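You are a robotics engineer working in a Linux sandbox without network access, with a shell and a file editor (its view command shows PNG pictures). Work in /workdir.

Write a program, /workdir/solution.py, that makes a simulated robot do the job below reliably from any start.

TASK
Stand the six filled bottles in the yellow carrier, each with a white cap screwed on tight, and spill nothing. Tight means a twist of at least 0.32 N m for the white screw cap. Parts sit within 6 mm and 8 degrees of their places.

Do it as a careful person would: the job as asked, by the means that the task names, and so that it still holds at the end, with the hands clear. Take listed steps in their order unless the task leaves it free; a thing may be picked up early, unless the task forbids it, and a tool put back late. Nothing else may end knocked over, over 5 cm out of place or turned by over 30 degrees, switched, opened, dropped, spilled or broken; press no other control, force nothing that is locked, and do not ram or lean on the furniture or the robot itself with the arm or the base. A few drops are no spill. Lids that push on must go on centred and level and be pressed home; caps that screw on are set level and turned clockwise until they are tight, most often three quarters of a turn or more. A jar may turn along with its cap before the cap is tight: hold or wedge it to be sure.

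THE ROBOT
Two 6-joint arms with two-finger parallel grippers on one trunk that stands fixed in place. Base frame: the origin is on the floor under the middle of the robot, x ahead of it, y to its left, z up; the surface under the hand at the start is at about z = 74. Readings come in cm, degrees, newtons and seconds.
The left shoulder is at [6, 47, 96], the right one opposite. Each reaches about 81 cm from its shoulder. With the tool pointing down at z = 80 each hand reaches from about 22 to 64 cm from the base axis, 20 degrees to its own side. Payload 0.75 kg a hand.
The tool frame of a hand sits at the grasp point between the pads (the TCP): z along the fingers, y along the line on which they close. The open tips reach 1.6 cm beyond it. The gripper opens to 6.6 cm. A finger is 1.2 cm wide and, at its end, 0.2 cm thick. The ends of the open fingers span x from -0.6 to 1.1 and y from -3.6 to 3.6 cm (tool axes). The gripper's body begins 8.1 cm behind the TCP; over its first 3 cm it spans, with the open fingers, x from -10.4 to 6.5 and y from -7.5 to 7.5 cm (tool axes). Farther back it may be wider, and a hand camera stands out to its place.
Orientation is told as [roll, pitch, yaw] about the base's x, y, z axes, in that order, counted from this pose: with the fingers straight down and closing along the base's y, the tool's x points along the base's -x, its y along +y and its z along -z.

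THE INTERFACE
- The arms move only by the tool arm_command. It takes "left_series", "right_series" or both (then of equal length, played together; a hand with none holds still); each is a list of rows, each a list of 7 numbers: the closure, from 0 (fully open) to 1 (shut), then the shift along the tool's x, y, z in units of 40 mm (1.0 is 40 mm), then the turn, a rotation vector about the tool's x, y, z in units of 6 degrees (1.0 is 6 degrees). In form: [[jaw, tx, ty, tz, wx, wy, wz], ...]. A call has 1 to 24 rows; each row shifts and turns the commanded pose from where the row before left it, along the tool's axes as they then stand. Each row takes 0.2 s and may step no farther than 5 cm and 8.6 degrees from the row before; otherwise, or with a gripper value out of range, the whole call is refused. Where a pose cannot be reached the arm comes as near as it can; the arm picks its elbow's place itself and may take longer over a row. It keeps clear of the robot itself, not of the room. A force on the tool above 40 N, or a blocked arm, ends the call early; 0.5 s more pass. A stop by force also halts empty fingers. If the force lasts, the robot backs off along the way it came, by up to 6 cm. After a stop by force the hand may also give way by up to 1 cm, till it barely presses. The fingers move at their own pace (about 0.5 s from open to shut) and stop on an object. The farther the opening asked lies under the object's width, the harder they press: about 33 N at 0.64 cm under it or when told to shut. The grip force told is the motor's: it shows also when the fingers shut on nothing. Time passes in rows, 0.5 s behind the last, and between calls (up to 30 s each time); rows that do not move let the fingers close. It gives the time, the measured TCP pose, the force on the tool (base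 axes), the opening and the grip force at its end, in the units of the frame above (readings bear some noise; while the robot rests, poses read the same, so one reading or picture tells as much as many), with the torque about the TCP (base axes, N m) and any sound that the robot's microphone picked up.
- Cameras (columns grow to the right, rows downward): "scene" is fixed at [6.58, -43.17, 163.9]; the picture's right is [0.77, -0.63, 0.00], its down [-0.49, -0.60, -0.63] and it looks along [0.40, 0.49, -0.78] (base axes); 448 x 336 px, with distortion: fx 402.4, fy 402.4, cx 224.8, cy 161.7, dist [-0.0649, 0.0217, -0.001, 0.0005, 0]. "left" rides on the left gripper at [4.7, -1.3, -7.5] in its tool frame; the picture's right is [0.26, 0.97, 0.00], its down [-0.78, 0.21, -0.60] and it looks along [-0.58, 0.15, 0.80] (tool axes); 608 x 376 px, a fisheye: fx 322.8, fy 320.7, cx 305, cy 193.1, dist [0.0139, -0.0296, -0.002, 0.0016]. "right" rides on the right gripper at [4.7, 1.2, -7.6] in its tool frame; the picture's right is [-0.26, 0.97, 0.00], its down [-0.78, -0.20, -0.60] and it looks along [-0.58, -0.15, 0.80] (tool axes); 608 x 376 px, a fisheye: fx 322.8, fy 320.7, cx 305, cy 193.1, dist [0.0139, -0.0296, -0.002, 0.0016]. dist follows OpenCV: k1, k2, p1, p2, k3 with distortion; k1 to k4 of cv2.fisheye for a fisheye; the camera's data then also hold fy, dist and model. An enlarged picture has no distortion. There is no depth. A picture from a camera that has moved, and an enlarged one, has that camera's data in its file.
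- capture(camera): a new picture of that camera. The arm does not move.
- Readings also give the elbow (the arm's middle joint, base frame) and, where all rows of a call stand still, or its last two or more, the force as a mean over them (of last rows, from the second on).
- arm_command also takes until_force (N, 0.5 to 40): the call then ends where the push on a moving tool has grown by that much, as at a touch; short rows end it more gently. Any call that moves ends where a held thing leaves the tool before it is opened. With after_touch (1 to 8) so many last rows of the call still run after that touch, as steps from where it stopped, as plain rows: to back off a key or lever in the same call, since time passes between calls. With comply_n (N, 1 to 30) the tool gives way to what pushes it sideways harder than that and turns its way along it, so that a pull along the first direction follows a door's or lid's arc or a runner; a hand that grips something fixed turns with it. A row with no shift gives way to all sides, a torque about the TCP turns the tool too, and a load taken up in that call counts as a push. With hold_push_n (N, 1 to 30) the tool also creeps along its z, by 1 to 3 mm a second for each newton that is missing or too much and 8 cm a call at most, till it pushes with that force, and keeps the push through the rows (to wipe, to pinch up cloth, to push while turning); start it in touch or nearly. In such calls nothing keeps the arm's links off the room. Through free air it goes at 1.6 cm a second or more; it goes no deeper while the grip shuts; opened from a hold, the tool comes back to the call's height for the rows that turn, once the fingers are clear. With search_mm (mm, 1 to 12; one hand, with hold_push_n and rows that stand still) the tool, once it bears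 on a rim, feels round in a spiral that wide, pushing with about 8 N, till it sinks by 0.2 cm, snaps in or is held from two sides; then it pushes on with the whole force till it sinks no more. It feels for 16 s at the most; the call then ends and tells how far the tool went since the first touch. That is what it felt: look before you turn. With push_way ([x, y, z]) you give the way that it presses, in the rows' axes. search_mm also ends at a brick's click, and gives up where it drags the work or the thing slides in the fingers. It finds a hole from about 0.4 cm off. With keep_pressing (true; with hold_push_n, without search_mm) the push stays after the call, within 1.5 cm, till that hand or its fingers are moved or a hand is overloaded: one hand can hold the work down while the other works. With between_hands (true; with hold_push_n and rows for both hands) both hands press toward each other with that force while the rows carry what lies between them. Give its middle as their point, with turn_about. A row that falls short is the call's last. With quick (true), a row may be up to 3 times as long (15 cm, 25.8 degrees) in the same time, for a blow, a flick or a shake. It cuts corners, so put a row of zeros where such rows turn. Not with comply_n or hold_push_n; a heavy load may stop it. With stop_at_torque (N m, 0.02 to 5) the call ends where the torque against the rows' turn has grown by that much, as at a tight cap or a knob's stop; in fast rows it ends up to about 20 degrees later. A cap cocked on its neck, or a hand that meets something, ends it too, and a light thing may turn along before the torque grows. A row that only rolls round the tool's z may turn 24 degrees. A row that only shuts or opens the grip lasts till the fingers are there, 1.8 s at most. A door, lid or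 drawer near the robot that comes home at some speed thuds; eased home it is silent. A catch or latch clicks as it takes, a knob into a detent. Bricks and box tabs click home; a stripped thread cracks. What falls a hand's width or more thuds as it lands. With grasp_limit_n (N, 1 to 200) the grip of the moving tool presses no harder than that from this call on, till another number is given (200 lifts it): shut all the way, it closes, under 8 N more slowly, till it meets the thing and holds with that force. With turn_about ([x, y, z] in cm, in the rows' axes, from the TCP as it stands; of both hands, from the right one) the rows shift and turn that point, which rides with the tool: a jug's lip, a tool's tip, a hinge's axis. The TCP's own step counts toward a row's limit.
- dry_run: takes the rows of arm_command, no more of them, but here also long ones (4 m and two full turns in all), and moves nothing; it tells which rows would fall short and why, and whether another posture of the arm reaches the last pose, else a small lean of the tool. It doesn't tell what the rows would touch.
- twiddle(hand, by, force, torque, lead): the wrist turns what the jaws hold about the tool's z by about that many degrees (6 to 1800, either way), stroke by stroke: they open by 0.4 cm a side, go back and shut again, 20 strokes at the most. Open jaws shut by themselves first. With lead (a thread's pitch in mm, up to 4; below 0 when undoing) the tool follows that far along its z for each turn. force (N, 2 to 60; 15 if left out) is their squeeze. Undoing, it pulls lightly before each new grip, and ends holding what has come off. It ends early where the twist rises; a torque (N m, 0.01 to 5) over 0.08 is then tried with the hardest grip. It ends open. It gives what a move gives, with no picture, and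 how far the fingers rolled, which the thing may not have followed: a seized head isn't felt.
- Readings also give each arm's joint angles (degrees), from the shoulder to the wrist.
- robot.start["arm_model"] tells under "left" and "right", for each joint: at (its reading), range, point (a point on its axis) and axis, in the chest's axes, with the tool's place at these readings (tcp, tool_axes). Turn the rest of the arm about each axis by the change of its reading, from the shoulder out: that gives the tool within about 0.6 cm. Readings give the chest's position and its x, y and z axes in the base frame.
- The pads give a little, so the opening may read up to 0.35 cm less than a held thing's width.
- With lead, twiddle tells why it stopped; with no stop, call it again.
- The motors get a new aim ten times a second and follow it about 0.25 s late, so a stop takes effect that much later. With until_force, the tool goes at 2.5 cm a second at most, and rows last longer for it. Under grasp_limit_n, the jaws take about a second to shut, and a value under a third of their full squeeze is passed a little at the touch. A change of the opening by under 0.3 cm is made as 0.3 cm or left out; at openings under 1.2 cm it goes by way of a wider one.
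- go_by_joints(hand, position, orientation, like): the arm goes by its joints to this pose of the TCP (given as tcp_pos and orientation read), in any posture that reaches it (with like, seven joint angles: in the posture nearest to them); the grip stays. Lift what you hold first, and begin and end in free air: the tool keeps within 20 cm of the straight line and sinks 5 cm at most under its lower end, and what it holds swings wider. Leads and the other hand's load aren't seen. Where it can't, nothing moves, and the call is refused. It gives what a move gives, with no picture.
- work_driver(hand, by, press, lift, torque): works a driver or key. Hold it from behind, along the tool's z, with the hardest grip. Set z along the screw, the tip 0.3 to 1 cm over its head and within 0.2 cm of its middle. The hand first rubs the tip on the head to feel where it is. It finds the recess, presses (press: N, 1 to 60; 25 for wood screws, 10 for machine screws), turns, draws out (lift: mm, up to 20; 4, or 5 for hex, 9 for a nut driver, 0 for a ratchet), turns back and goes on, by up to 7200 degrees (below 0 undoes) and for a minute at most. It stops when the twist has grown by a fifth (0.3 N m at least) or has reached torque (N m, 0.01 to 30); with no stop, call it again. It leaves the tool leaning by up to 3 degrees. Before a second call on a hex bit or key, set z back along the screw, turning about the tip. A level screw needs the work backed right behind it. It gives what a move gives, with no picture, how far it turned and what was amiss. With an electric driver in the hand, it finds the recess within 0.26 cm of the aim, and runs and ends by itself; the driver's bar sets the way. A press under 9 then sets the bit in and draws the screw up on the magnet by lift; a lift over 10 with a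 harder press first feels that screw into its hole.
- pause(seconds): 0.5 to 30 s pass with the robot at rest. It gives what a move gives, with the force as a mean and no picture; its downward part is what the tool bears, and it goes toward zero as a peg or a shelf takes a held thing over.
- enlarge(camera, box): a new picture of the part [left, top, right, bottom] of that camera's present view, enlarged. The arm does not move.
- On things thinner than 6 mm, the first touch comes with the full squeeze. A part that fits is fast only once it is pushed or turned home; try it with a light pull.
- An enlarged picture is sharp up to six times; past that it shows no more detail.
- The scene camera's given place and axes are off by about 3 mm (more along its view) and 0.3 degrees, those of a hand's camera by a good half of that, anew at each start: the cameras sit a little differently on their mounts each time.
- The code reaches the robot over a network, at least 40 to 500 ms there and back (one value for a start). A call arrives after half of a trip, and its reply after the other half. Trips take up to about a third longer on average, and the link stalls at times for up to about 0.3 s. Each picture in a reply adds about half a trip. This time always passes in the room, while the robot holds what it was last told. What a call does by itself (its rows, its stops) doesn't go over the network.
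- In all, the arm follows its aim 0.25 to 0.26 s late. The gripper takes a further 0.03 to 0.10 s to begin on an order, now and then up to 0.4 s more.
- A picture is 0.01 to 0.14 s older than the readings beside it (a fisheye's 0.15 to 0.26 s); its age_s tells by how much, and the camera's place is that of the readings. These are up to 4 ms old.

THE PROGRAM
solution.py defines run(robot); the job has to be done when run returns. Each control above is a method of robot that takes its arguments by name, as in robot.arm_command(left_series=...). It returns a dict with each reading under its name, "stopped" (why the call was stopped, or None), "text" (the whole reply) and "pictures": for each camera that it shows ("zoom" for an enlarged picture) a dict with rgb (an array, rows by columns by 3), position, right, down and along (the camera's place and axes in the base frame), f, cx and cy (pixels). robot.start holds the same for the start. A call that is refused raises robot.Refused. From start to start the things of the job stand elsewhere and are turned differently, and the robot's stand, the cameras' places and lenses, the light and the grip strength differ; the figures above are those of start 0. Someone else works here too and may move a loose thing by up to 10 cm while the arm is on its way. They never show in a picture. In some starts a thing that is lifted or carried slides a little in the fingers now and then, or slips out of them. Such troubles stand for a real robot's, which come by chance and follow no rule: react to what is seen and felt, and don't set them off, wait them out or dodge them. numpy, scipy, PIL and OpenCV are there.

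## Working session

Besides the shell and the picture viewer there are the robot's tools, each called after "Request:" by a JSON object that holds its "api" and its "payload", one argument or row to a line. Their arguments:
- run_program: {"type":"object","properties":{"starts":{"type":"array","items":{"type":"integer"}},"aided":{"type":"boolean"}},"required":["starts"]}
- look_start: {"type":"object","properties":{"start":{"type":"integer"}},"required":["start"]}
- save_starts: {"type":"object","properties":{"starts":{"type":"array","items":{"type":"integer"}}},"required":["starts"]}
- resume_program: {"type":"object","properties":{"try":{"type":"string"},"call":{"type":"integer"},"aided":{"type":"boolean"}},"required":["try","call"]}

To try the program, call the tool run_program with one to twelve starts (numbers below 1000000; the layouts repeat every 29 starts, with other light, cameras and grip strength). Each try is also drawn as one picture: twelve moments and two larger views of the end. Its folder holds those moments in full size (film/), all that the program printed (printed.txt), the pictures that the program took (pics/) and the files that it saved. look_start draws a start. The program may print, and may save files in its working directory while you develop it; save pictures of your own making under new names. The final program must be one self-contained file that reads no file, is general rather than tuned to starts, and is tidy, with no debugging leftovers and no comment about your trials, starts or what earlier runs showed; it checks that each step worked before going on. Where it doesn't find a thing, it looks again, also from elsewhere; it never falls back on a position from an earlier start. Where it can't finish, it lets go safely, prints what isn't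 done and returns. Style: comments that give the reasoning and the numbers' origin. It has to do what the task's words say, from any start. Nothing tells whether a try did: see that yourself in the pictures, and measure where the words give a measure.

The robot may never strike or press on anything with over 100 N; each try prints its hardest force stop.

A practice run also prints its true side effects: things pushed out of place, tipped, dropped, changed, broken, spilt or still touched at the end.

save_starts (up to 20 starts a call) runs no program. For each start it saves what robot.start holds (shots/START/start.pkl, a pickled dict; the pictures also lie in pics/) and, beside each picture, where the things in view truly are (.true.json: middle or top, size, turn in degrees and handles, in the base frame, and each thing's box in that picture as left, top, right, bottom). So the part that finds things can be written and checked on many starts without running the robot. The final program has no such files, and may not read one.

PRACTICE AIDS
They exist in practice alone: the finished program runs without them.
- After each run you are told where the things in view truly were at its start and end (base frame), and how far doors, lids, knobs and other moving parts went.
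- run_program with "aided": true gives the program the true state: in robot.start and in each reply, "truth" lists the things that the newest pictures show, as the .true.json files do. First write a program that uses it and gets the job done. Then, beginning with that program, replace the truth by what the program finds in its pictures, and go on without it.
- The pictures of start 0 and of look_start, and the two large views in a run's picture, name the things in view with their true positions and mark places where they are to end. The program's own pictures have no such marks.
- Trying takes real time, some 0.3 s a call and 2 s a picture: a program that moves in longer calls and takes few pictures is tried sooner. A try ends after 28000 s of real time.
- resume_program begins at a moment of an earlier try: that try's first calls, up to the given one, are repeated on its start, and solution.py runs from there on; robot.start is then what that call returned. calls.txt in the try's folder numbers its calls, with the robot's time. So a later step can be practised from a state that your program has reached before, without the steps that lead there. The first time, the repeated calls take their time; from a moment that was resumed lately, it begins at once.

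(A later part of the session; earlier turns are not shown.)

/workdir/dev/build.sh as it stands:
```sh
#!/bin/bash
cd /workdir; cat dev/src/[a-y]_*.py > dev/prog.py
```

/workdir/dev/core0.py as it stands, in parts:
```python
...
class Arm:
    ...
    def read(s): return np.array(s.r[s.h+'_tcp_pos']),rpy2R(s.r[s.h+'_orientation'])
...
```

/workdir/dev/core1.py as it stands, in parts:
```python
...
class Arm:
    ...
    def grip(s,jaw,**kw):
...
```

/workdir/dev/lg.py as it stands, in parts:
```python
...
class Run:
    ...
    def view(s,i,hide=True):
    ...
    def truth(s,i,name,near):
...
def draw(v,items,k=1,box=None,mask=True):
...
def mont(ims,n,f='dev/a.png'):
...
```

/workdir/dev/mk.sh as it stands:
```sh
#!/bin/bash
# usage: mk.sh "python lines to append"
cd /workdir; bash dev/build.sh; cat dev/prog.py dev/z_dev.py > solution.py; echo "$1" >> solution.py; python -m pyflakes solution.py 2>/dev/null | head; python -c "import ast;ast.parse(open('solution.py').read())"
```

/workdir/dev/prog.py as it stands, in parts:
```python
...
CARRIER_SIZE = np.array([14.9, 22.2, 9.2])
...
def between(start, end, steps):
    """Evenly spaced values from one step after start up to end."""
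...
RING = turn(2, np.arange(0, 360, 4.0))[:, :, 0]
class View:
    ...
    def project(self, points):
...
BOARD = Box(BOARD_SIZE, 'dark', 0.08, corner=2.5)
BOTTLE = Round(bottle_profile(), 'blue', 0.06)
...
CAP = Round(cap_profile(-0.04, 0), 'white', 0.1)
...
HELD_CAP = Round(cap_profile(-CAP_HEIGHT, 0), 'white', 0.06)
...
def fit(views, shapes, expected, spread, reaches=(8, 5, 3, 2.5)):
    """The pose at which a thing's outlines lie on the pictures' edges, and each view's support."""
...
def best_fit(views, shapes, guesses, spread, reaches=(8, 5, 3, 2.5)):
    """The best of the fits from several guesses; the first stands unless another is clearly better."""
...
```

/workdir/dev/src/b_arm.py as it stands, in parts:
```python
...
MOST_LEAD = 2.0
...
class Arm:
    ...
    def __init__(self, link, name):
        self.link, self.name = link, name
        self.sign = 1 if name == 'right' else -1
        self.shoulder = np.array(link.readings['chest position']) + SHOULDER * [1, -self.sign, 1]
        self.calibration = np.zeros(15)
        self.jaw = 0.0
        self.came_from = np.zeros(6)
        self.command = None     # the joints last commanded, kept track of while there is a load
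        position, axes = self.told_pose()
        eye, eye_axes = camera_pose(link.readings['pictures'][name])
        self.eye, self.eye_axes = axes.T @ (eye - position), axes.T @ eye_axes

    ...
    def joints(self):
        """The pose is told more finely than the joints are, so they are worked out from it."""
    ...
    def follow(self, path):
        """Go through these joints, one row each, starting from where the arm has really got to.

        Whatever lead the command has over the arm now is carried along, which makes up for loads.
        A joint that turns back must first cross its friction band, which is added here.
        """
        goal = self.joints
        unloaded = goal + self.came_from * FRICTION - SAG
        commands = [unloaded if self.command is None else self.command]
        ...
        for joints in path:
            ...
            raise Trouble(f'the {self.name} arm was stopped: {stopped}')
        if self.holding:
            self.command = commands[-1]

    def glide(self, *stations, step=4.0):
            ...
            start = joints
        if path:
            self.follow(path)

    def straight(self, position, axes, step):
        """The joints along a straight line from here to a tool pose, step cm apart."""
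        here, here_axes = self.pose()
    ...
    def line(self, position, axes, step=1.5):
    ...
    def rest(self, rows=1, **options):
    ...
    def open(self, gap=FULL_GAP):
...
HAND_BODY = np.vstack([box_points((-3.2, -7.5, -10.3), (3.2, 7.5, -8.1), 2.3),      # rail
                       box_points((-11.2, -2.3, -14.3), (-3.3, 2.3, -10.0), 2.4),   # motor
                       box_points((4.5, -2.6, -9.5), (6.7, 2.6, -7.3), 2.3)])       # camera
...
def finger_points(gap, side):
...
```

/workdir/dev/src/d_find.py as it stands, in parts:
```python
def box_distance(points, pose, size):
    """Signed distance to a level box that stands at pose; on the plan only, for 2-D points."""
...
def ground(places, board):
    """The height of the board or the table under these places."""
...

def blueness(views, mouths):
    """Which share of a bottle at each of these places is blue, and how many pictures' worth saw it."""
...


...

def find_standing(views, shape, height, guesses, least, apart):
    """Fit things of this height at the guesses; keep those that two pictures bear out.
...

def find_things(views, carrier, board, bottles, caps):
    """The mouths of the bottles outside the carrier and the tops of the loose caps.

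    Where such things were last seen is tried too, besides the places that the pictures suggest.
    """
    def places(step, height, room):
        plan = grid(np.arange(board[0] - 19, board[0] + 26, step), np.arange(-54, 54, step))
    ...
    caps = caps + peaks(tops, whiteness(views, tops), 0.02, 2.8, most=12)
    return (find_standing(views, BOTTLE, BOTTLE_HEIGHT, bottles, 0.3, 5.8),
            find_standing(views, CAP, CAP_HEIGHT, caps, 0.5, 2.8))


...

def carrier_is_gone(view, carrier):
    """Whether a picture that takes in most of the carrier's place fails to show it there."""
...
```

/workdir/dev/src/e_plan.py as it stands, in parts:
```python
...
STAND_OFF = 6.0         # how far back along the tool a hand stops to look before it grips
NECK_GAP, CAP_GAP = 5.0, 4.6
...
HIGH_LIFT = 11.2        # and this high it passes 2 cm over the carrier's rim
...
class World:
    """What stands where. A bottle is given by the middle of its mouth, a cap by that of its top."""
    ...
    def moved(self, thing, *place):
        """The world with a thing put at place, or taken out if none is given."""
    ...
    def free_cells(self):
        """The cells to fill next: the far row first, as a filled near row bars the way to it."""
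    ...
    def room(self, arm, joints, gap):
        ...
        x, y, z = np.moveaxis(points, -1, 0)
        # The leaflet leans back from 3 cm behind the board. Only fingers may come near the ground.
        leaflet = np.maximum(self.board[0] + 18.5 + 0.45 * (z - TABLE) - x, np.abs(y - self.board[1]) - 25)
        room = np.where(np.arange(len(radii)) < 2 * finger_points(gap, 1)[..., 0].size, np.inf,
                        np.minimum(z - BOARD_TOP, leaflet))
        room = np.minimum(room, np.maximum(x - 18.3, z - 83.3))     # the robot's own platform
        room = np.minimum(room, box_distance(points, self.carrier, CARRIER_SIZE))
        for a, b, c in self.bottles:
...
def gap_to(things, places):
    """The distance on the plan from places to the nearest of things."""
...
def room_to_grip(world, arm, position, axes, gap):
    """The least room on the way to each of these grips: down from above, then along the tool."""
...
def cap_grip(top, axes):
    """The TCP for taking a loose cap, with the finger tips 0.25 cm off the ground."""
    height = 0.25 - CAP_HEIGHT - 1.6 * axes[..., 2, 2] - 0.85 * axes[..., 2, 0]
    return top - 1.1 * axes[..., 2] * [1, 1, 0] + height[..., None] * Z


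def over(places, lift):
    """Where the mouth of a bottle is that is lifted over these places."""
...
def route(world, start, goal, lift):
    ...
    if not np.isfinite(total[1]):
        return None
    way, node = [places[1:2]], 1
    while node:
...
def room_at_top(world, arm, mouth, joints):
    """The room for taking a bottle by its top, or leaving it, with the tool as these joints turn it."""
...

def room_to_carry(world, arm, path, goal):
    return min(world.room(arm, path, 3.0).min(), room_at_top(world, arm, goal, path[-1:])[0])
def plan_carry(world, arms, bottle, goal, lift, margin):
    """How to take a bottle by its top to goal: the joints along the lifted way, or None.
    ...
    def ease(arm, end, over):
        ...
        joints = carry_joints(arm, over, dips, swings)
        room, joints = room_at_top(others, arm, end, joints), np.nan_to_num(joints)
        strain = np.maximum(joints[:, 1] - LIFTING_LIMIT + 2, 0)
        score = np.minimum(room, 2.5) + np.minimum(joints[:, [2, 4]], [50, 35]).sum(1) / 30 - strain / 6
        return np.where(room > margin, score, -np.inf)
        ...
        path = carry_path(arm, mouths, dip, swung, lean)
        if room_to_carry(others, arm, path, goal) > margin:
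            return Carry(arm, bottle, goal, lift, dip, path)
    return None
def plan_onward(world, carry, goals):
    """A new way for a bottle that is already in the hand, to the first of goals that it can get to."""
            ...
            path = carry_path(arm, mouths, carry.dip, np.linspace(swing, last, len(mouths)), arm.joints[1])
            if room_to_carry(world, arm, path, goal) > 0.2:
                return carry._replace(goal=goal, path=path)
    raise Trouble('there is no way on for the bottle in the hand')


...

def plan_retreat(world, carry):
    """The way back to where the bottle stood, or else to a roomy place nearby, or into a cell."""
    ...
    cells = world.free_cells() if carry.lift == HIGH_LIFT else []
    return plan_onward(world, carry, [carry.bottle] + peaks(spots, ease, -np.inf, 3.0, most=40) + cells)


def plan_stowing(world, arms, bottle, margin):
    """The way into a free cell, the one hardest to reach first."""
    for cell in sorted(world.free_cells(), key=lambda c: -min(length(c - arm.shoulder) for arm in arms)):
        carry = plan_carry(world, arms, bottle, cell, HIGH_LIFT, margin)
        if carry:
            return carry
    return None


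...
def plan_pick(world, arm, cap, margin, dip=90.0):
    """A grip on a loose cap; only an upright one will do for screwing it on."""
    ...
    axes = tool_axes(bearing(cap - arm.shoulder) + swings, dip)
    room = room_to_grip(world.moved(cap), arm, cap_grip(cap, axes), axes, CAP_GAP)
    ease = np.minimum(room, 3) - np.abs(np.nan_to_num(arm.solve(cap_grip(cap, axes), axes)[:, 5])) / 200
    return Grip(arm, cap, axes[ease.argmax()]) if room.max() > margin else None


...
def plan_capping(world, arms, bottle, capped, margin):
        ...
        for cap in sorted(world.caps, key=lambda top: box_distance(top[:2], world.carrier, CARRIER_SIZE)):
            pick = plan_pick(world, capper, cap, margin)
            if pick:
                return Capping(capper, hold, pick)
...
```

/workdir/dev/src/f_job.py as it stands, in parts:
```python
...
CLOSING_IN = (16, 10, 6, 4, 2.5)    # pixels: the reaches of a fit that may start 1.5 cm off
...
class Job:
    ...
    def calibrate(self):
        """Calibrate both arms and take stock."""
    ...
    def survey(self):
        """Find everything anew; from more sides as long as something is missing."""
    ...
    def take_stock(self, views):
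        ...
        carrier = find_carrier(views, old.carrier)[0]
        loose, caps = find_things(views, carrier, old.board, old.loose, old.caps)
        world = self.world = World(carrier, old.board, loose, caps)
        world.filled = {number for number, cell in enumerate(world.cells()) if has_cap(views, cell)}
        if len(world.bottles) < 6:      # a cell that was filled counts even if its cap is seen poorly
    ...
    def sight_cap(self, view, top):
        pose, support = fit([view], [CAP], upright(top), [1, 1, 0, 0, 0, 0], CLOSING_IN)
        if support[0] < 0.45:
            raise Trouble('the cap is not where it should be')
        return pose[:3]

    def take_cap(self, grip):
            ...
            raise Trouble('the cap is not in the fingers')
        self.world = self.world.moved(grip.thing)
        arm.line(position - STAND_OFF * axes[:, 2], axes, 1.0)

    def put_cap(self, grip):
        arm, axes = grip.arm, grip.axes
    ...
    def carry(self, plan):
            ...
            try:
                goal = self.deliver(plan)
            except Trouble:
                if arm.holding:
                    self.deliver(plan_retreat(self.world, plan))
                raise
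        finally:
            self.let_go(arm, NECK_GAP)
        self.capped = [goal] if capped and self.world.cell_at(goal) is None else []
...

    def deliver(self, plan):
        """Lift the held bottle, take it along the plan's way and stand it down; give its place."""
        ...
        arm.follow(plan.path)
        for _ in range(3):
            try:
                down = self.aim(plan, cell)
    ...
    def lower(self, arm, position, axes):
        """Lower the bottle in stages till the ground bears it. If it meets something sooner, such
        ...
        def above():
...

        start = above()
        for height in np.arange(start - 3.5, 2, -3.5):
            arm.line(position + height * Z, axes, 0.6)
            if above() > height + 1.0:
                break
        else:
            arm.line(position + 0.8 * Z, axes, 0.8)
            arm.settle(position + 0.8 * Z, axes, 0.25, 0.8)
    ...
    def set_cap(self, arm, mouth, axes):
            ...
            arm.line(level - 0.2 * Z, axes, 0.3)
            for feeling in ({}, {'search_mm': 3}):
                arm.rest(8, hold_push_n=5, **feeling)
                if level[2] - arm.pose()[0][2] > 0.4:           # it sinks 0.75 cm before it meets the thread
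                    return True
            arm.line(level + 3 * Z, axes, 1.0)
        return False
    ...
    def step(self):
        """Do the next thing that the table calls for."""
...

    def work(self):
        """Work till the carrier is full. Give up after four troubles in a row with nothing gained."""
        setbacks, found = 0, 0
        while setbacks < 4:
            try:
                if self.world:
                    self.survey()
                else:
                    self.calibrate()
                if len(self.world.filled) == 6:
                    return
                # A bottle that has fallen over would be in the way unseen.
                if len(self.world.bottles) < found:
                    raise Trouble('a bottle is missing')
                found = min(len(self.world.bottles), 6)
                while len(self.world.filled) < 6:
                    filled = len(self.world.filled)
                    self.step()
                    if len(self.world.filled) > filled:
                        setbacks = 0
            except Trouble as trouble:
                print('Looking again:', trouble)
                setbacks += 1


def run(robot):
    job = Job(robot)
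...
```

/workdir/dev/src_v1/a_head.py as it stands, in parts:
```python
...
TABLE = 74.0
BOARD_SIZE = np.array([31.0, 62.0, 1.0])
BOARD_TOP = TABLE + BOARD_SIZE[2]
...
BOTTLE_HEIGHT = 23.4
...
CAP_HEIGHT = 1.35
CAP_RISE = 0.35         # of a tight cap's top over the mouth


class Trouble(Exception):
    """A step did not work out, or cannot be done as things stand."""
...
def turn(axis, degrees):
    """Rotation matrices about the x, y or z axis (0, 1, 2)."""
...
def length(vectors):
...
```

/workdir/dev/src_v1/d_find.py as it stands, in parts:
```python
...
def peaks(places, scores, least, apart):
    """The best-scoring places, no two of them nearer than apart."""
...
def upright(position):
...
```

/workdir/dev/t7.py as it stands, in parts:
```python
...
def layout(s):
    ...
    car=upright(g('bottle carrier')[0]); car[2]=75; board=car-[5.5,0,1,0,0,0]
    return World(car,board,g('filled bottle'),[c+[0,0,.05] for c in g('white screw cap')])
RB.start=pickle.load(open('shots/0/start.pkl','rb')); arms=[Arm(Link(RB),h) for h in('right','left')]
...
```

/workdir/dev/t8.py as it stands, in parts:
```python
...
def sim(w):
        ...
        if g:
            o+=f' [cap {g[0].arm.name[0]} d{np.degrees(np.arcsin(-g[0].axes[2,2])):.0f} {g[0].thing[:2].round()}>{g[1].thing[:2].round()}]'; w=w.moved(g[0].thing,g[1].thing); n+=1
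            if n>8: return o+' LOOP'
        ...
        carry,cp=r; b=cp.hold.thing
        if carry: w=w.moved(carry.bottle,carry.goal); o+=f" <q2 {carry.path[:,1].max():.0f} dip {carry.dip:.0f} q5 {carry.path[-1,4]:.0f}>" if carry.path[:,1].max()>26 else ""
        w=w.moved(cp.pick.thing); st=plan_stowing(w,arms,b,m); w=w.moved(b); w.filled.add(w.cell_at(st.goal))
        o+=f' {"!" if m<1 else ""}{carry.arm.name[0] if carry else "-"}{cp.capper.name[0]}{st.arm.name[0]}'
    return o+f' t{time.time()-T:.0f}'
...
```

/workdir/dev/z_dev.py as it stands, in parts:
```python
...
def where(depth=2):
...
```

```bash
cd /workdir; rm -rf dev/src_v2; cp -r dev/src dev/src_v2; python - <<'E'
def sub(f,*pairs):
    s=open('dev/src/'+f).read()
    for a,b in pairs:
        assert s.count(a)==1,(f,a,s.count(a))
        s=s.replace(a,b)
    open('dev/src/'+f,'w').write(s)
sub('a_head.py',("""CAP_RISE = 0.35         # of a tight cap's top over the mouth
""","""CAP_RISE = 0.35         # of a tight cap's top over the mouth
# The middle of a loose cap's top: on the table, on the board, or tipped over the board's edge.
CAP_LEVELS = TABLE + CAP_HEIGHT, BOARD_TOP + CAP_HEIGHT, TABLE + 2.0
"""))
sub('b_arm.py',("""        self.command = None     # the joints last commanded, kept track of while there is a load
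""","""        self.command = None     # the joints last commanded, if they are known
"""),
("""        Whatever lead the command has over the arm now is carried along, which makes up for loads.
""","""        Whatever lead the command has over the arm now is carried along, which makes up for loads;
        but no more than MOST_LEAD, so that a hand that meets something does not press ever harder.
"""),
("""        if self.holding:
            self.command = commands[-1]
""","""        self.command = commands[-1]
"""),
("""        if path:
            self.follow(path)
""","""        if path:
            self.follow(path)
        if not self.holding:    # in free air there is no lead to speak of
            self.command = None
"""))
sub('d_find.py',("""def blueness(""","""def off_board(place, board):
    \"\"\"The level direction that leads away from the board's nearest edge.\"\"\"
    probes = place[:2] + 0.1 * RING[:, :2]
    return RING[box_distance(probes, board, BOARD_SIZE).argmax()]


def leans(top):
    return np.isclose(top[2], CAP_LEVELS[2])


def blueness("""),
(open('dev/src/d_find.py').read().split('def find_standing')[1].split('def find_things')[0].join(['def find_standing','']),
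'''def fit_cap(views, top, board, reaches):
    """A loose cap's top, and each view's support. On the board's edge it tips by 20 to 40 degrees."""
    tilt, play = (30 * np.cross(Z, off_board(top, board)), 5) if leans(top) else (0 * Z, 0)
    pose, support = fit(views, [CAP], np.r_[top, tilt], [1, 1, 0, play, play, 0], reaches)
    return pose[:3], support


def borne_out(fits, least, apart):
    """The places of those fits that two pictures bear out."""
    scores = [support.mean() if np.sort(support)[-2] > least else 0 for _, support in fits]
    return peaks([pose[:3] for pose, _ in fits], scores, 0, apart)


'''),
("""    Where such things were last seen is tried too, besides the places that the pictures suggest.
""","""    Where such things were last seen is tried too, besides the places that the pictures suggest.
    Near the board's edge a thing may stand on either level, so each is tried.
"""),
("""    return (find_standing(views, BOTTLE, BOTTLE_HEIGHT, bottles, 0.3, 5.8),
            find_standing(views, CAP, CAP_HEIGHT, caps, 0.5, 2.8))
""","""    reaches = 6, 4, 2.5
    bottles = [fit(views, [BOTTLE], upright([*guess[:2], level + BOTTLE_HEIGHT]), [2, 2, 0, 0, 0, 0], reaches)
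               for guess, level in product(bottles, (TABLE, BOARD_TOP))]
    caps = [fit_cap(views, np.r_[guess[:2], level], board, reaches) for guess in caps
            for level in CAP_LEVELS[:3 if abs(box_distance(guess[:2], board, BOARD_SIZE)) < 3 else 2]]
    return borne_out(bottles, 0.3, 5.8), borne_out(caps, 0.5, 2.8)
"""),
("""def carrier_is_gone(""","""def find_board(views, last, carrier, last_carrier):
    \"\"\"The board where it was, or where it is if it has shifted with the carrier on it.\"\"\"
    swing = (carrier - last_carrier) * [0, 0, 0, 0, 0, 1]
    along = np.r_[carrier[:3] + turn(2, swing[5]) @ (last - last_carrier)[:3], (last + swing)[3:]]
    return best_fit(views, [BOARD], [last, along], [1, 1, 0, 0, 0, 3], (12, 7, 4, 2.5))[0]


def carrier_is_gone("""))
sub('e_plan.py',
("""        # The leaflet leans back from 3 cm behind the board. Only fingers may come near the ground.
        leaflet = np.maximum(self.board[0] + 18.5 + 0.45 * (z - TABLE) - x, np.abs(y - self.board[1]) - 25)
        room = np.where(np.arange(len(radii)) < 2 * finger_points(gap, 1)[..., 0].size, np.inf,
                        np.minimum(z - BOARD_TOP, leaflet))
""","""        # The leaflet leans back from 3 cm behind the board. Only fingers may come near the ground.
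        leaflet = np.maximum(self.board[0] + 18.5 + 0.45 * (z - TABLE) - x, np.abs(y - self.board[1]) - 25)
        board_edge = np.where(z < BOARD_TOP, box_distance(points[..., :2], self.board, BOARD_SIZE), np.inf)
        is_finger = np.arange(len(radii)) < len(radii) - len(HAND_BODY) - LINK_BALLS
        room = np.where(is_finger, board_edge, np.minimum(z - BOARD_TOP, leaflet))
""".replace("np.arange(len(radii)) < len(radii) - len(HAND_BODY) - LINK_BALLS","np.arange(len(radii)) < 2 * finger_points(gap, 1)[..., 0].size")),
("""    height = 0.25 - CAP_HEIGHT - 1.6 * axes[..., 2, 2] - 0.85 * axes[..., 2, 0]
    return top - 1.1 * axes[..., 2] * [1, 1, 0] + height[..., None] * Z
""","""    base = BOARD_TOP if leans(top) else top[2] - CAP_HEIGHT
    height = base + 0.25 - 1.6 * axes[..., 2, 2] - 0.85 * axes[..., 2, 0]
    return (top - 1.1 * axes[..., 2]) * [1, 1, 0] + height[..., None] * Z
"""),
("""    room = room_to_grip(world.moved(cap), arm, cap_grip(cap, axes), axes, CAP_GAP)
""","""    room = room_to_grip(world.moved(cap), arm, cap_grip(cap, axes), axes, CAP_GAP)
    if leans(cap):      # its sides are upright only along the edge
        room[np.abs(axes[..., 1] @ off_board(cap, world.board)) > 0.45] = -np.inf
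"""),
("""            pick = plan_pick(world, capper, cap, margin)
""","""            pick = not leans(cap) and plan_pick(world, capper, cap, margin)
"""),
("""        room, joints = room_at_top(others, arm, end, joints), np.nan_to_num(joints)
""","""        room, joints = room_at_top(others, arm, end, joints), np.nan_to_num(joints)
        room = np.minimum(room, slack(joints))
"""),
("""        if room_to_carry(others, arm, path, goal) > margin:
""","""        if min(room_to_carry(others, arm, path, goal), slack(path).min()) > margin:
"""),
("""def room_to_carry(""","""def slack(joints):
    \"\"\"How far the wrist stays short of its reach, scaled so that the margins ask for 43 and 34 degrees
    of elbow. A straighter arm can only lower a bottle by drawing its shoulder back, and is too weak for it.\"\"\"
    return (joints[..., 2] - 25) / 15


def room_to_carry("""),
("""    \"\"\"The way into a free cell, the one hardest to reach first.\"\"\"
    for cell in sorted(world.free_cells(), key=lambda c: -min(length(c - arm.shoulder) for arm in arms)):
        carry = plan_carry(world, arms, bottle, cell, HIGH_LIFT, margin)
        if carry:
            return carry
    return None
""","""    \"\"\"The way into a free cell, the one hardest to reach first.\"\"\"
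    for cell in sorted(world.free_cells(), key=lambda c: -min(length(c - arm.shoulder) for arm in arms)):
        carry = plan_carry(world, arms, bottle, cell, HIGH_LIFT, margin)
        if carry:
            return carry
    return None
"""))
sub('f_job.py',
("""        loose, caps = find_things(views, carrier, old.board, old.loose, old.caps)
        world = self.world = World(carrier, old.board, loose, caps)
""","""        board = find_board(views, old.board, carrier, old.carrier)
        loose, caps = find_things(views, carrier, board, old.loose, old.caps)
        world = self.world = World(carrier, board, loose, caps)
"""),
("""        pose, support = fit([view], [CAP], upright(top), [1, 1, 0, 0, 0, 0], CLOSING_IN)
        if support[0] < 0.45:
            raise Trouble('the cap is not where it should be')
        return pose[:3]
""","""        top, support = fit_cap([view], top, self.world.board, CLOSING_IN)
        if support[0] < (0.25 if leans(top) else 0.45):     # a tipped cap's top is seen at a slant
            raise Trouble('the cap is not where it should be')
        return top
"""),
("""        self.world = self.world.moved(grip.thing)
        arm.line(position - STAND_OFF * axes[:, 2], axes, 1.0)
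""","""        self.world = self.world.moved(grip.thing)
        arm.line(position + Z, axes, 0.5)
        arm.line(position + Z - STAND_OFF * axes[:, 2], axes, 1.0)
"""),
("""            try:
                goal = self.deliver(plan)
            except Trouble:
                if arm.holding:
                    self.deliver(plan_retreat(self.world, plan))
                raise
""","""            try:
                goal = self.deliver(plan)
            except Trouble:
                self.retreat(plan)
                raise
"""),
("""    def deliver(self, plan):""","""    def retreat(self, plan):
        \"\"\"Stand down a bottle that is still in the hand wherever that can be done.\"\"\"
        arm, tried = plan.arm, []
        while arm.holding and len(tried) < 4:
            way = plan_retreat(self.world, plan, tried)
            if not way:
                break
            tried.append(way.goal)
            try:
                return self.deliver(way)
            except Trouble as trouble:
                print('Trying elsewhere:', trouble)
        if arm.holding:     # rather down on whatever is below than dropped
            position, axes = arm.pose()
            self.lower(arm, position - plan.lift * Z, axes, insist=True)

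    def deliver(self, plan):""".replace("""        if arm.holding:     # rather down on whatever is below than dropped
            position, axes = arm.pose()
            self.lower(arm, position - plan.lift * Z, axes, insist=True)
""","""        if arm.holding:     # rather down on whatever is below than dropped
            position, axes = arm.pose()
            arm.line(over(position, -0.5), axes, 0.5)
""")),
("""        start = above()
        for height in np.arange(start - 3.5, 2, -3.5):
            arm.line(position + height * Z, axes, 0.6)
            if above() > height + 1.0:
                break
""","""        start = above()
        while above() > 5.5:
            height = above() - 3.5
            arm.line(position + height * Z, axes, 0.6)
            if above() > height + 1.3:
                break
"""),
("""        for _ in range(3):
            # From here""","""        # The cap clears the neck by about 0.1 cm. Feeling round shakes the bottle, so it comes last.
        for feeling in ({}, {}, {'search_mm': 3}, {'search_mm': 4}):
            # From here"""),
("""            for feeling in ({}, {'search_mm': 3}):
                arm.rest(8, hold_push_n=5, **feeling)
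                if level[2] - arm.pose()[0][2] > 0.4:           # it sinks 0.75 cm before it meets the thread
                    return True
""","""            arm.rest(8, hold_push_n=5, **feeling)
            if level[2] - arm.pose()[0][2] > 0.4:               # it sinks 0.75 cm before it meets the thread
                return True
"""))
s=open('dev/src/f_job.py').read()
s=s[:s.index("    def work(self):")]+'''    def work(self):
        """Work till the carrier is seen to be full, or till ten steps in a row have stowed nothing."""
        in_doubt, stowed, found, idle = True, 0, 0, 0
        while idle < 10:
            idle += 1
            try:
                if not self.world:
                    self.calibrate()
                elif in_doubt or len(self.world.filled) == 6:
                    self.survey()
                    if len(self.world.bottles) < found:
                        self.survey()
                    # A bottle that has fallen over would be in the way unseen.
                    if len(self.world.filled) == 6 or len(self.world.bottles) < found:
                        return
                in_doubt, found = False, min(len(self.world.bottles), 6)
                self.step()
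                if len(self.world.filled) > stowed:
                    stowed, idle = len(self.world.filled), 0
            except Trouble as trouble:
                print('Looking again:', trouble)
                in_doubt = True


'''+s[s.index("def run(robot):"):]
open('dev/src/f_job.py','w').write(s)
sub('e_plan.py',("""    raise Trouble('there is no way on for the bottle in the hand')
""","""    return None
"""),("""def plan_retreat(world, carry):""","""def plan_retreat(world, carry, tried):"""),
("""    return plan_onward(world, carry, [carry.bottle] + peaks(spots, ease, -np.inf, 3.0, most=40) + cells)
""","""    goals = [carry.bottle] + peaks(spots, ease, -np.inf, 3.0, most=40) + cells
    return plan_onward(world, carry, [goal for goal in goals if gap_to(tried, goal) > 3])
"""),
("""            if room_to_carry(world, arm, path, goal) > 0.2:""","""            if min(room_to_carry(world, arm, path, goal), slack(path[-1])) > 0.2:"""))
E
sed -i 's/    try: p=plan_retreat(j.world,c); r+=.*/    p=plan_retreat(j.world,c,[]); r+=f" NORETREAT{c.goal[:2].round()}" if not p else "" if p.goal is c.bottle else " ret"/; /except Trouble: r+=f. NORETREAT/d' dev/t10.py
python - <<'E'
s=open('/workdir/dev/t8.py').read()
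s=s.replace("""{st.arm.name[0]}'""","""{st.arm.name[0]}'+(f'({st.path[-1,1]:.0f},{st.path[-1,2]:.0f})' if st.path[-1,1]>30 else '')""")
s=s.replace("""o+=f' [cap {g[0].arm.name[0]} d{np.degrees(np.arcsin(-g[0].axes[2,2])):.0f} {g[0].thing[:2].round()}>{g[1].thing[:2].round()}]'""","""o+=f' c{g[0].arm.name[0]}{np.degrees(np.arcsin(-g[0].axes[2,2])):.0f}'""").replace(""" <q2 {carry.path[:,1].max():.0f} dip {carry.dip:.0f} q5 {carry.path[-1,4]:.0f}>""",""" <{carry.path[:,1].max():.0f}>""")
open('/workdir/dev/t8.py','w').write(s)
s=open('/workdir/dev/t7.py').read()
s=s.replace("    return World(car,board,g('filled bottle'),[c+[0,0,.05] for c in g('white screw cap')])","    return World(car,board,g('filled bottle'),[c+[0,0,.05] for c in g('white screw cap')]+([np.array([60.65,-30.4,76.0])] if s==21 else []))")
open('/workdir/dev/t7.py','w').write(s)
E
bash dev/mk.sh ""; grep -m1 STOCK runs/0*_start19/log.txt | cut -c1-420
timeout 560 python dev/t8.py 0 0 1 2 3 4 5 6 7 8 9 10 11 12 13 > /tmp/a.txt 2>&1 & timeout 560 python dev/t8.py 0 14 15 16 18 19 20 21 22 23 24 25 26 27 28 > /tmp/b.txt 2>&1; wait; cat /tmp/a.txt /tmp/b.txt
```

```text
0 [49.6  1. ]  -ll -rr rrl(32,53) lll rrr cl70 lll t11
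1 [54.6 -4. ]  lll(31,57) rrr(30,59) cr70 rrr cl70 <30> lll cl70 rrr cl45 llr(37,48) t29
2 [49.6 -9. ]  -ll(31,58) rrr cl70 llr cr70 lll cr45 rrr cr45 rrr t50
3 [49.6  1. ]  rrl -rr lll rrr lll rlr t7
4 [ 54.6 -14. ]  <35> lrr rrr rrr <29> lll(37,48) <39> lrr cl70 rrr t8
5 [ 49.6 -14. ]  llr(32,52) rrr rrr cr70 <31> lll cr70 llr(38,46) cr55 rrr t16
6 [ 49.6 -14. ]  -lr(33,51) lrr rrr rrr cl55 rrr cl55 <33> llr t28
7 [44.6 -4. ]  lll rrr rrr lll cr70 rrr cr70 llr t45
8 [49.6  1. ]  -ll rrr lll rlr lll cr55 rrr t17
9 [ 49.6 -14. ]  rrr rrr lrr lll rrr cl45 llr t23
10 [54.6 -9. ]  rrr(34,52) rrr cl70 rrr lll cl70 <34> llr(39,44) cl55 llr t45
11 [49.6  1. ]  rrr lll rrr lll rlr cr55 lll t11
12 [49.6  1. ]  -ll -rr lll rrr llr cr45 rrl t19
13 [49.6  1. ]  -rr llr lll rrl lll cr55 rrr t12
14 [49.6 -9. ]  lll(31,58) rrr lrr lll rrr cr70 rrr t15
15 [49.6  1. ]  -ll -rr rrl rrr cr70 lll cr55 llr(31,55) t32
16 [49.6 -9. ]  -ll(31,58) llr(36,49) rrr rrr rrr cl55 llr t33
18 [49.6  1. ]  -rr lll rrr lll cl70 rrr cr55 lll t15
19 [49.6  1. ]  -rr rrr lll cl45 rrr cl70 lll t17
20 [54.6  1. ]  -rr lll(35,50) rrl(38,46) <28> rrr <28> lrr cl70 lll t12
21 [49.6 -4. ]  -ll rrr llr rrr rrr cr45 llr t38
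22 [49.6  1. ]  -rr lll rrr lll rrr cr55 lll t10
23 [49.6 -9. ]  -ll(33,53) rrr llr(32,46) rrr cr55 rrr cl55 llr t30
24 [49.6  1. ]  -ll -rr lll rrr lll cr70 rrr t12
25 [54.6 -4. ]  rrr(30,59) lll(31,57) rrr rrr <29> lrr cl70 llr(36,48) t14
26 [49.6 -9. ]  lll(33,53) rrr lrr lll cr70 rrr cr55 rrr t16
27 [49.6  1. ]  -ll -rr lll lll rlr cl70 rrl t31
28 [49.6  1. ]  rrl rrr lll rrr lll rlr t14grep: runs/0*_start19/log.txt: No such file or directory
```

```bash
cd /workdir; cat > dev/t12.py <<'E'
import sys; sys.path.insert(0,'dev')
from lg import *
R=Run('019_start21')
groups=[];g=[]
for i,p in enumerate(R.pics):
    if 'survey' in p['tag'] or 'calibrate' in p['tag'] or 'sweep' in p['tag'] or 'circle' in p['tag']: g.append(i)
    elif g: groups.append(g); g=[]
for g in groups:
    w=R.pics[g[-1]+1]['world']; views=[R.view(i) for i in g]; t=time.time()
    b=find_board(views,w['board'],w['carrier'],w['carrier'])
    L,C=find_things(views,w['carrier'],b,[],[])
    print(g[0],len(g),b-w['board'],len(L),np.round(C,1).tolist(),f'{time.time()-t:.0f}s')
    for lev in CAP_LEVELS:
        p,s=fit_cap(views,np.r_[61,-30.3,lev],b,(6,4,2.5)); print('   ',p,np.sort(s)[::-1][:4])
ims=[]
for i in (103,121):
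    v=R.view(i); p,s=fit_cap([v],np.array([61.2,-30.2,76.0]),b,CLOSING_IN); print(p,s,R.truth(i,'white screw cap',p)[0])
    u=v.project(p).astype(int); ims.append(draw(v,[(CAP,np.r_[p,0,33,0])],3,(u[0]-70,u[1]-50,u[0]+70,u[1]+50)))
mont(ims,2)
E
python dev/t12.py
```

```text
0 42 [-0.    0.01  0.    0.    0.    0.02] 6 [[31.4, -1.0, 76.4], [33.4, -11.4, 76.4], [37.3, -18.5, 76.4], [31.5, -26.5, 76.4], [31.2, 22.4, 76.4]] 16s
    [ 60.76 -30.4   75.35] [0.64 0.56 0.36 0.36]
    [ 60.16 -30.03  76.35] [0.6  0.6  0.32 0.3 ]
    [ 61.08 -30.26  76.  ] [0.56 0.48 0.48 0.44]
95 7 [0. 0. 0. 0. 0. 0.] 1 [[60.8, -30.3, 75.4]] 1s
    [ 60.8  -30.31  75.35] [0.52 0.52 0.48 0.36]
    [ 60.21 -30.28  76.35] [0.68 0.36 0.36 0.16]
    [ 60.49 -30.29  76.  ] [0.44 0.4  0.32 0.24]
104 7 [ 0.02  0.01  0.    0.    0.   -0.  ] 1 [[60.8, -30.4, 75.4]] 1s
    [ 60.81 -30.38  75.35] [0.6  0.56 0.52 0.36]
    [ 60.14 -30.14  76.35] [0.48 0.48 0.28 0.2 ]
    [ 60.58 -30.32  76.  ] [0.36 0.28 0.28 0.2 ]
113 7 [0.01 0.01 0.   0.   0.   0.  ] 1 [[61.1, -30.3, 76.0]] 1s
    [ 60.83 -30.37  75.35] [0.6  0.44 0.4  0.28]
    [ 60.17 -30.1   76.35] [0.6  0.28 0.24 0.24]
    [ 61.06 -30.24  76.  ] [0.56 0.48 0.44 0.4 ]
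[ 61.48 -30.23  76.  ] [0.8] [ 60.87 -30.14  75.4 ]
[ 61.42 -30.33  76.  ] [0.81] [ 60.87 -30.14  75.4 ]
```

View /workdir/dev/a.png

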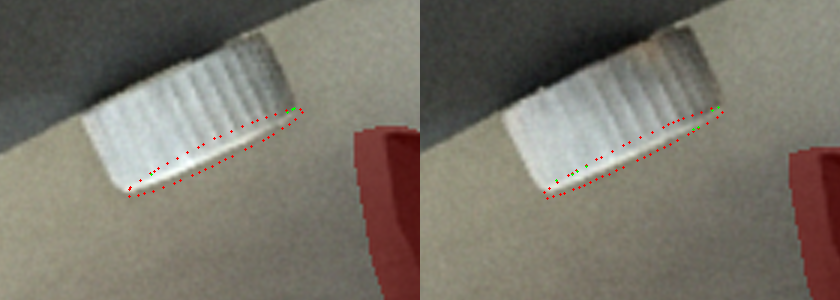

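```bash
cd /workdir; cat > dev/t12.py <<'E'
import sys; sys.path.insert(0,'dev')
from lg import *
R=Run('019_start21')
groups=[];g=[]
for i,p in enumerate(R.pics):
    if 'survey' in p['tag'] or 'calibrate' in p['tag'] or 'sweep' in p['tag'] or 'circle' in p['tag']: g.append(i)
    elif g: groups.append(g); g=[]
def tr(views,xy):
    o=''
    for lev,t in zip(CAP_LEVELS,(0,0,30)):
        for sh in (CAP,HELD_CAP):
            p,s=fit(views,[sh],np.r_[xy,lev,0,t,0],[1,1,0,t/6,t/6,0],(6,4,2.5)); o+=f' | {p[0]:.1f} {np.sort(s)[-2]:.2f} {s.mean():.2f}'
    print(o)
for g in groups:
    views=[R.view(i) for i in g]
    tr(views,[60.8,-30.3])
    if g[0]==0:
        for c in ([31.4,-1],[37.3,-18.5],[31.2,22.4]): print(' flat',end=''); tr(views,c)
for i in (103,121):
    v=R.view(i); print(fit([v],[HELD_CAP],np.array([61.2,-30.2,76.0,0,30,0]),[1,1,0,5,5,0],CLOSING_IN))
E
python dev/t12.py
```

```text
 | 60.8 0.52 0.12 | 60.8 0.32 0.12 | 60.1 0.56 0.10 | 60.9 0.28 0.11 | 61.1 0.56 0.13 | 61.1 0.68 0.18
 flat | 31.6 0.73 0.21 | 31.7 0.83 0.20 | 31.4 0.97 0.61 | 31.4 0.79 0.44 | 31.4 0.96 0.40 | 31.9 0.75 0.30
 flat | 37.6 0.93 0.19 | 37.6 0.81 0.16 | 37.3 1.00 0.49 | 37.3 0.80 0.36 | 37.4 0.92 0.38 | 38.0 0.76 0.23
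 flat | 31.2 0.72 0.11 | 31.4 0.80 0.13 | 31.2 1.00 0.32 | 31.2 0.85 0.28 | 31.2 0.67 0.17 | 31.6 0.62 0.17
 | 60.8 0.56 0.27 | 60.9 0.36 0.18 | 60.2 0.44 0.23 | 60.9 0.28 0.17 | 60.6 0.32 0.19 | 61.1 0.68 0.35
 | 60.8 0.60 0.29 | 60.9 0.36 0.18 | 60.2 0.48 0.26 | 61.0 0.28 0.17 | 60.7 0.40 0.19 | 61.1 0.64 0.34
 | 60.8 0.52 0.23 | 60.9 0.40 0.22 | 60.1 0.40 0.22 | 60.9 0.28 0.17 | 60.9 0.44 0.22 | 61.1 0.64 0.35
(array([ 61.24, -30.25,  76.  ,   0.78,  33.4 ,   0.  ]), array([0.84]))
(array([ 61.16, -30.2 ,  76.  ,   0.2 ,  34.98,   0.  ]), array([0.68]))
```

```bash
cd /workdir; cat > dev/sub.py <<'E'
def sub(f,*pairs):
    s=open('/workdir/dev/src/'+f).read()
    for a,b in pairs:
        assert s.count(a)==1,(f,a,s.count(a))
        s=s.replace(a,b)
    open('/workdir/dev/src/'+f,'w').write(s)
E
sed -i 's/HELD_CAP/WHOLE_CAP/g' dev/src/*.py; cd dev; python - <<'E'
from sub import sub
sub('d_find.py',('''    """A loose cap's top, and each view's support. On the board's edge it tips by 20 to 40 degrees."""
    tilt, play = (30 * np.cross(Z, off_board(top, board)), 5) if leans(top) else (0 * Z, 0)
    pose, support = fit(views, [CAP], np.r_[top, tilt], [1, 1, 0, play, play, 0], reaches)
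''','''    """A loose cap's top, and each view's support."""
    if leans(top):      # by 20 to 40 degrees, so that it may show its side alone
        expected = np.r_[top, 30 * np.cross(Z, off_board(top, board))]
        pose, support = fit(views, [WHOLE_CAP], expected, [1, 1, 0, 5, 5, 0], reaches)
    else:
        pose, support = fit(views, [CAP], upright(top), [1, 1, 0, 0, 0, 0], reaches)
'''))
sub('f_job.py',("""        if support[0] < (0.25 if leans(top) else 0.45):     # a tipped cap's top is seen at a slant
""","""        if support[0] < 0.45:
"""))
E
cd ..; bash dev/mk.sh ""; cat > dev/t13.py <<'E'
# re-run stock-taking on the first survey of old runs
import sys; sys.path.insert(0,'dev')
from lg import *
for run in sys.argv[1:]:
    R=Run(run); idx=[i for i,p in enumerate(R.pics) if p['world'] is None]; w=R.pics[idx[-1]+1]['world']
    views=[R.view(i) for i in idx]; L,C=find_things(views,w['carrier'],w['board'],[],[])
    print(run,len(L),len(C),[np.round(c,1).tolist() for c in C if c[2]<76.3],flush=True)
E
python dev/t13.py 019_start{4,7,10,9,11,12} > /tmp/a.txt & python dev/t13.py 019_start{14,16,20,21,23,25} > /tmp/b.txt; wait; cat /tmp/a.txt /tmp/b.txt; ls runs | grep start19
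```

```text
019_start4 6 6 []
019_start7 6 7 [[55.6, 4.5, 76.0]]
019_start10 6 6 []
019_start9 6 6 []
019_start11 6 6 []
019_start12 6 6 []
019_start14 6 7 [[60.2, -3.7, 76.0]]
019_start16 6 6 []
019_start20 6 6 []
019_start21 6 5 []
019_start23 6 7 [[61.6, -5.3, 76.0]]
019_start25 6 6 []
005_start19
008_start19
009_start19
010_start19
```

```bash
cd /workdir; cat > dev/t14.py <<'E'
import sys; sys.path.insert(0,'dev')
from lg import *
ims=[]
for run,p in (('019_start7',[55.6,4.5,76.]),('019_start14',[60.2,-3.7,76.]),('019_start23',[61.6,-5.3,76.]),('019_start21',[61.1,-30.3,76.])):
    R=Run(run); idx=[i for i,q in enumerate(R.pics) if q['world'] is None]; w=R.pics[idx[-1]+1]['world']
    if run.endswith('21'): idx=range(95,102)
    views=[R.view(i) for i in idx]; t,s=fit_cap(views,np.array(p),w['board'],(6,4,2.5)); print(t,np.sort(s)[::-1][:6],s.mean().round(2),box_distance(t[:2],w['board'],BOARD_SIZE).round(1))
    for k in np.argsort(-s)[:2]:
        v=views[k]; u=v.project(t).astype(int); im=draw(v,[(WHOLE_CAP,np.r_[t,0,30,0])],4,(max(u[0]-30,0),max(u[1]-25,0),max(u[0]-30,0)+60,max(u[1]-25,0)+50)); ims.append(cv2.resize(im,(240,200)))
mont(ims,4)
E
python dev/t14.py
```

```text
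[55.59  4.48 76.  ] [0.56 0.48 0.48 0.44 0.28 0.24] 0.17 1.3
[60.14 -3.62 76.  ] [0.56 0.56 0.32 0.28 0.2  0.16] 0.16 1.4
[61.71 -5.63 76.  ] [0.4  0.32 0.28 0.24 0.24 0.24] 0.15 1.4
[ 61.11 -30.19  76.  ] [0.68 0.68 0.64 0.48 0.08 0.  ] 0.37 1.0
```

View /workdir/dev/a.png

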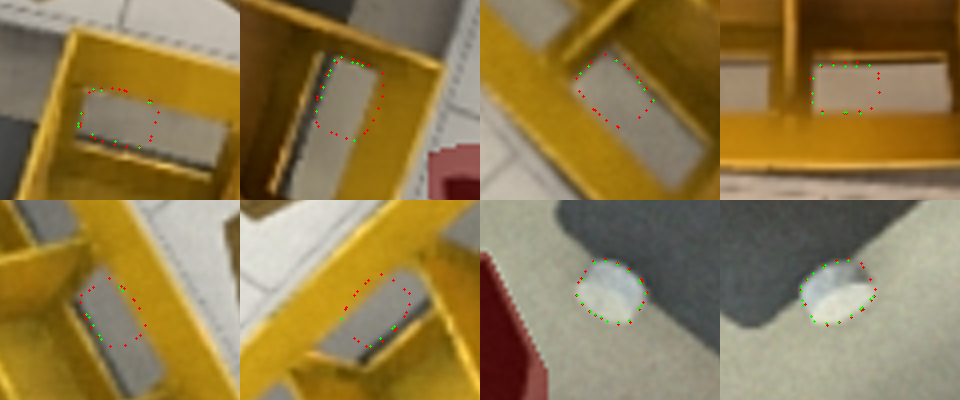

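```bash
cd /workdir/dev; python - <<'E'
from sub import sub
sub('d_find.py',("""    return borne_out(bottles, 0.3, 5.8), borne_out(caps, 0.5, 2.8)
""","""    for top, support in caps:       # a patch of table seen through a slot of the carrier looks like a cap
        support *= [box_distance(between(top, view.eye, 40), carrier, CARRIER_SIZE).min() > 0 for view in views]
    return borne_out(bottles, 0.3, 5.8), borne_out(caps, 0.5, 2.8)
"""))
E
cd ..; bash dev/mk.sh ""; python dev/t13.py 019_start{4,7,10,9,11,12} > /tmp/a.txt & python dev/t13.py 019_start{14,16,20,21,23,25} > /tmp/b.txt; wait; cat /tmp/a.txt /tmp/b.txt | tr '\n' ';'; python - <<'E'
import sys; sys.path.insert(0,'/workdir/dev')
from lg import *
R=Run('019_start21')
for g in (range(95,102),range(104,111),range(113,120)):
    w=R.pics[g[-1]+1]['world']; views=[R.view(i) for i in g]; print(find_things(views,w['carrier'],w['board'],[],[])[1])
E
```

```text
019_start4 6 6 [];019_start7 6 6 [];019_start10 6 6 [];019_start9 6 6 [];019_start11 6 6 [];019_start12 6 6 [];019_start14 6 6 [];019_start16 6 6 [];019_start20 6 6 [];019_start21 6 5 [];019_start23 6 6 [];019_start25 6 6 [];[array([ 61.12, -30.21,  76.  ])]
[array([ 61.12, -30.23,  76.  ])]
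[array([ 61.11, -30.21,  76.  ])]
```

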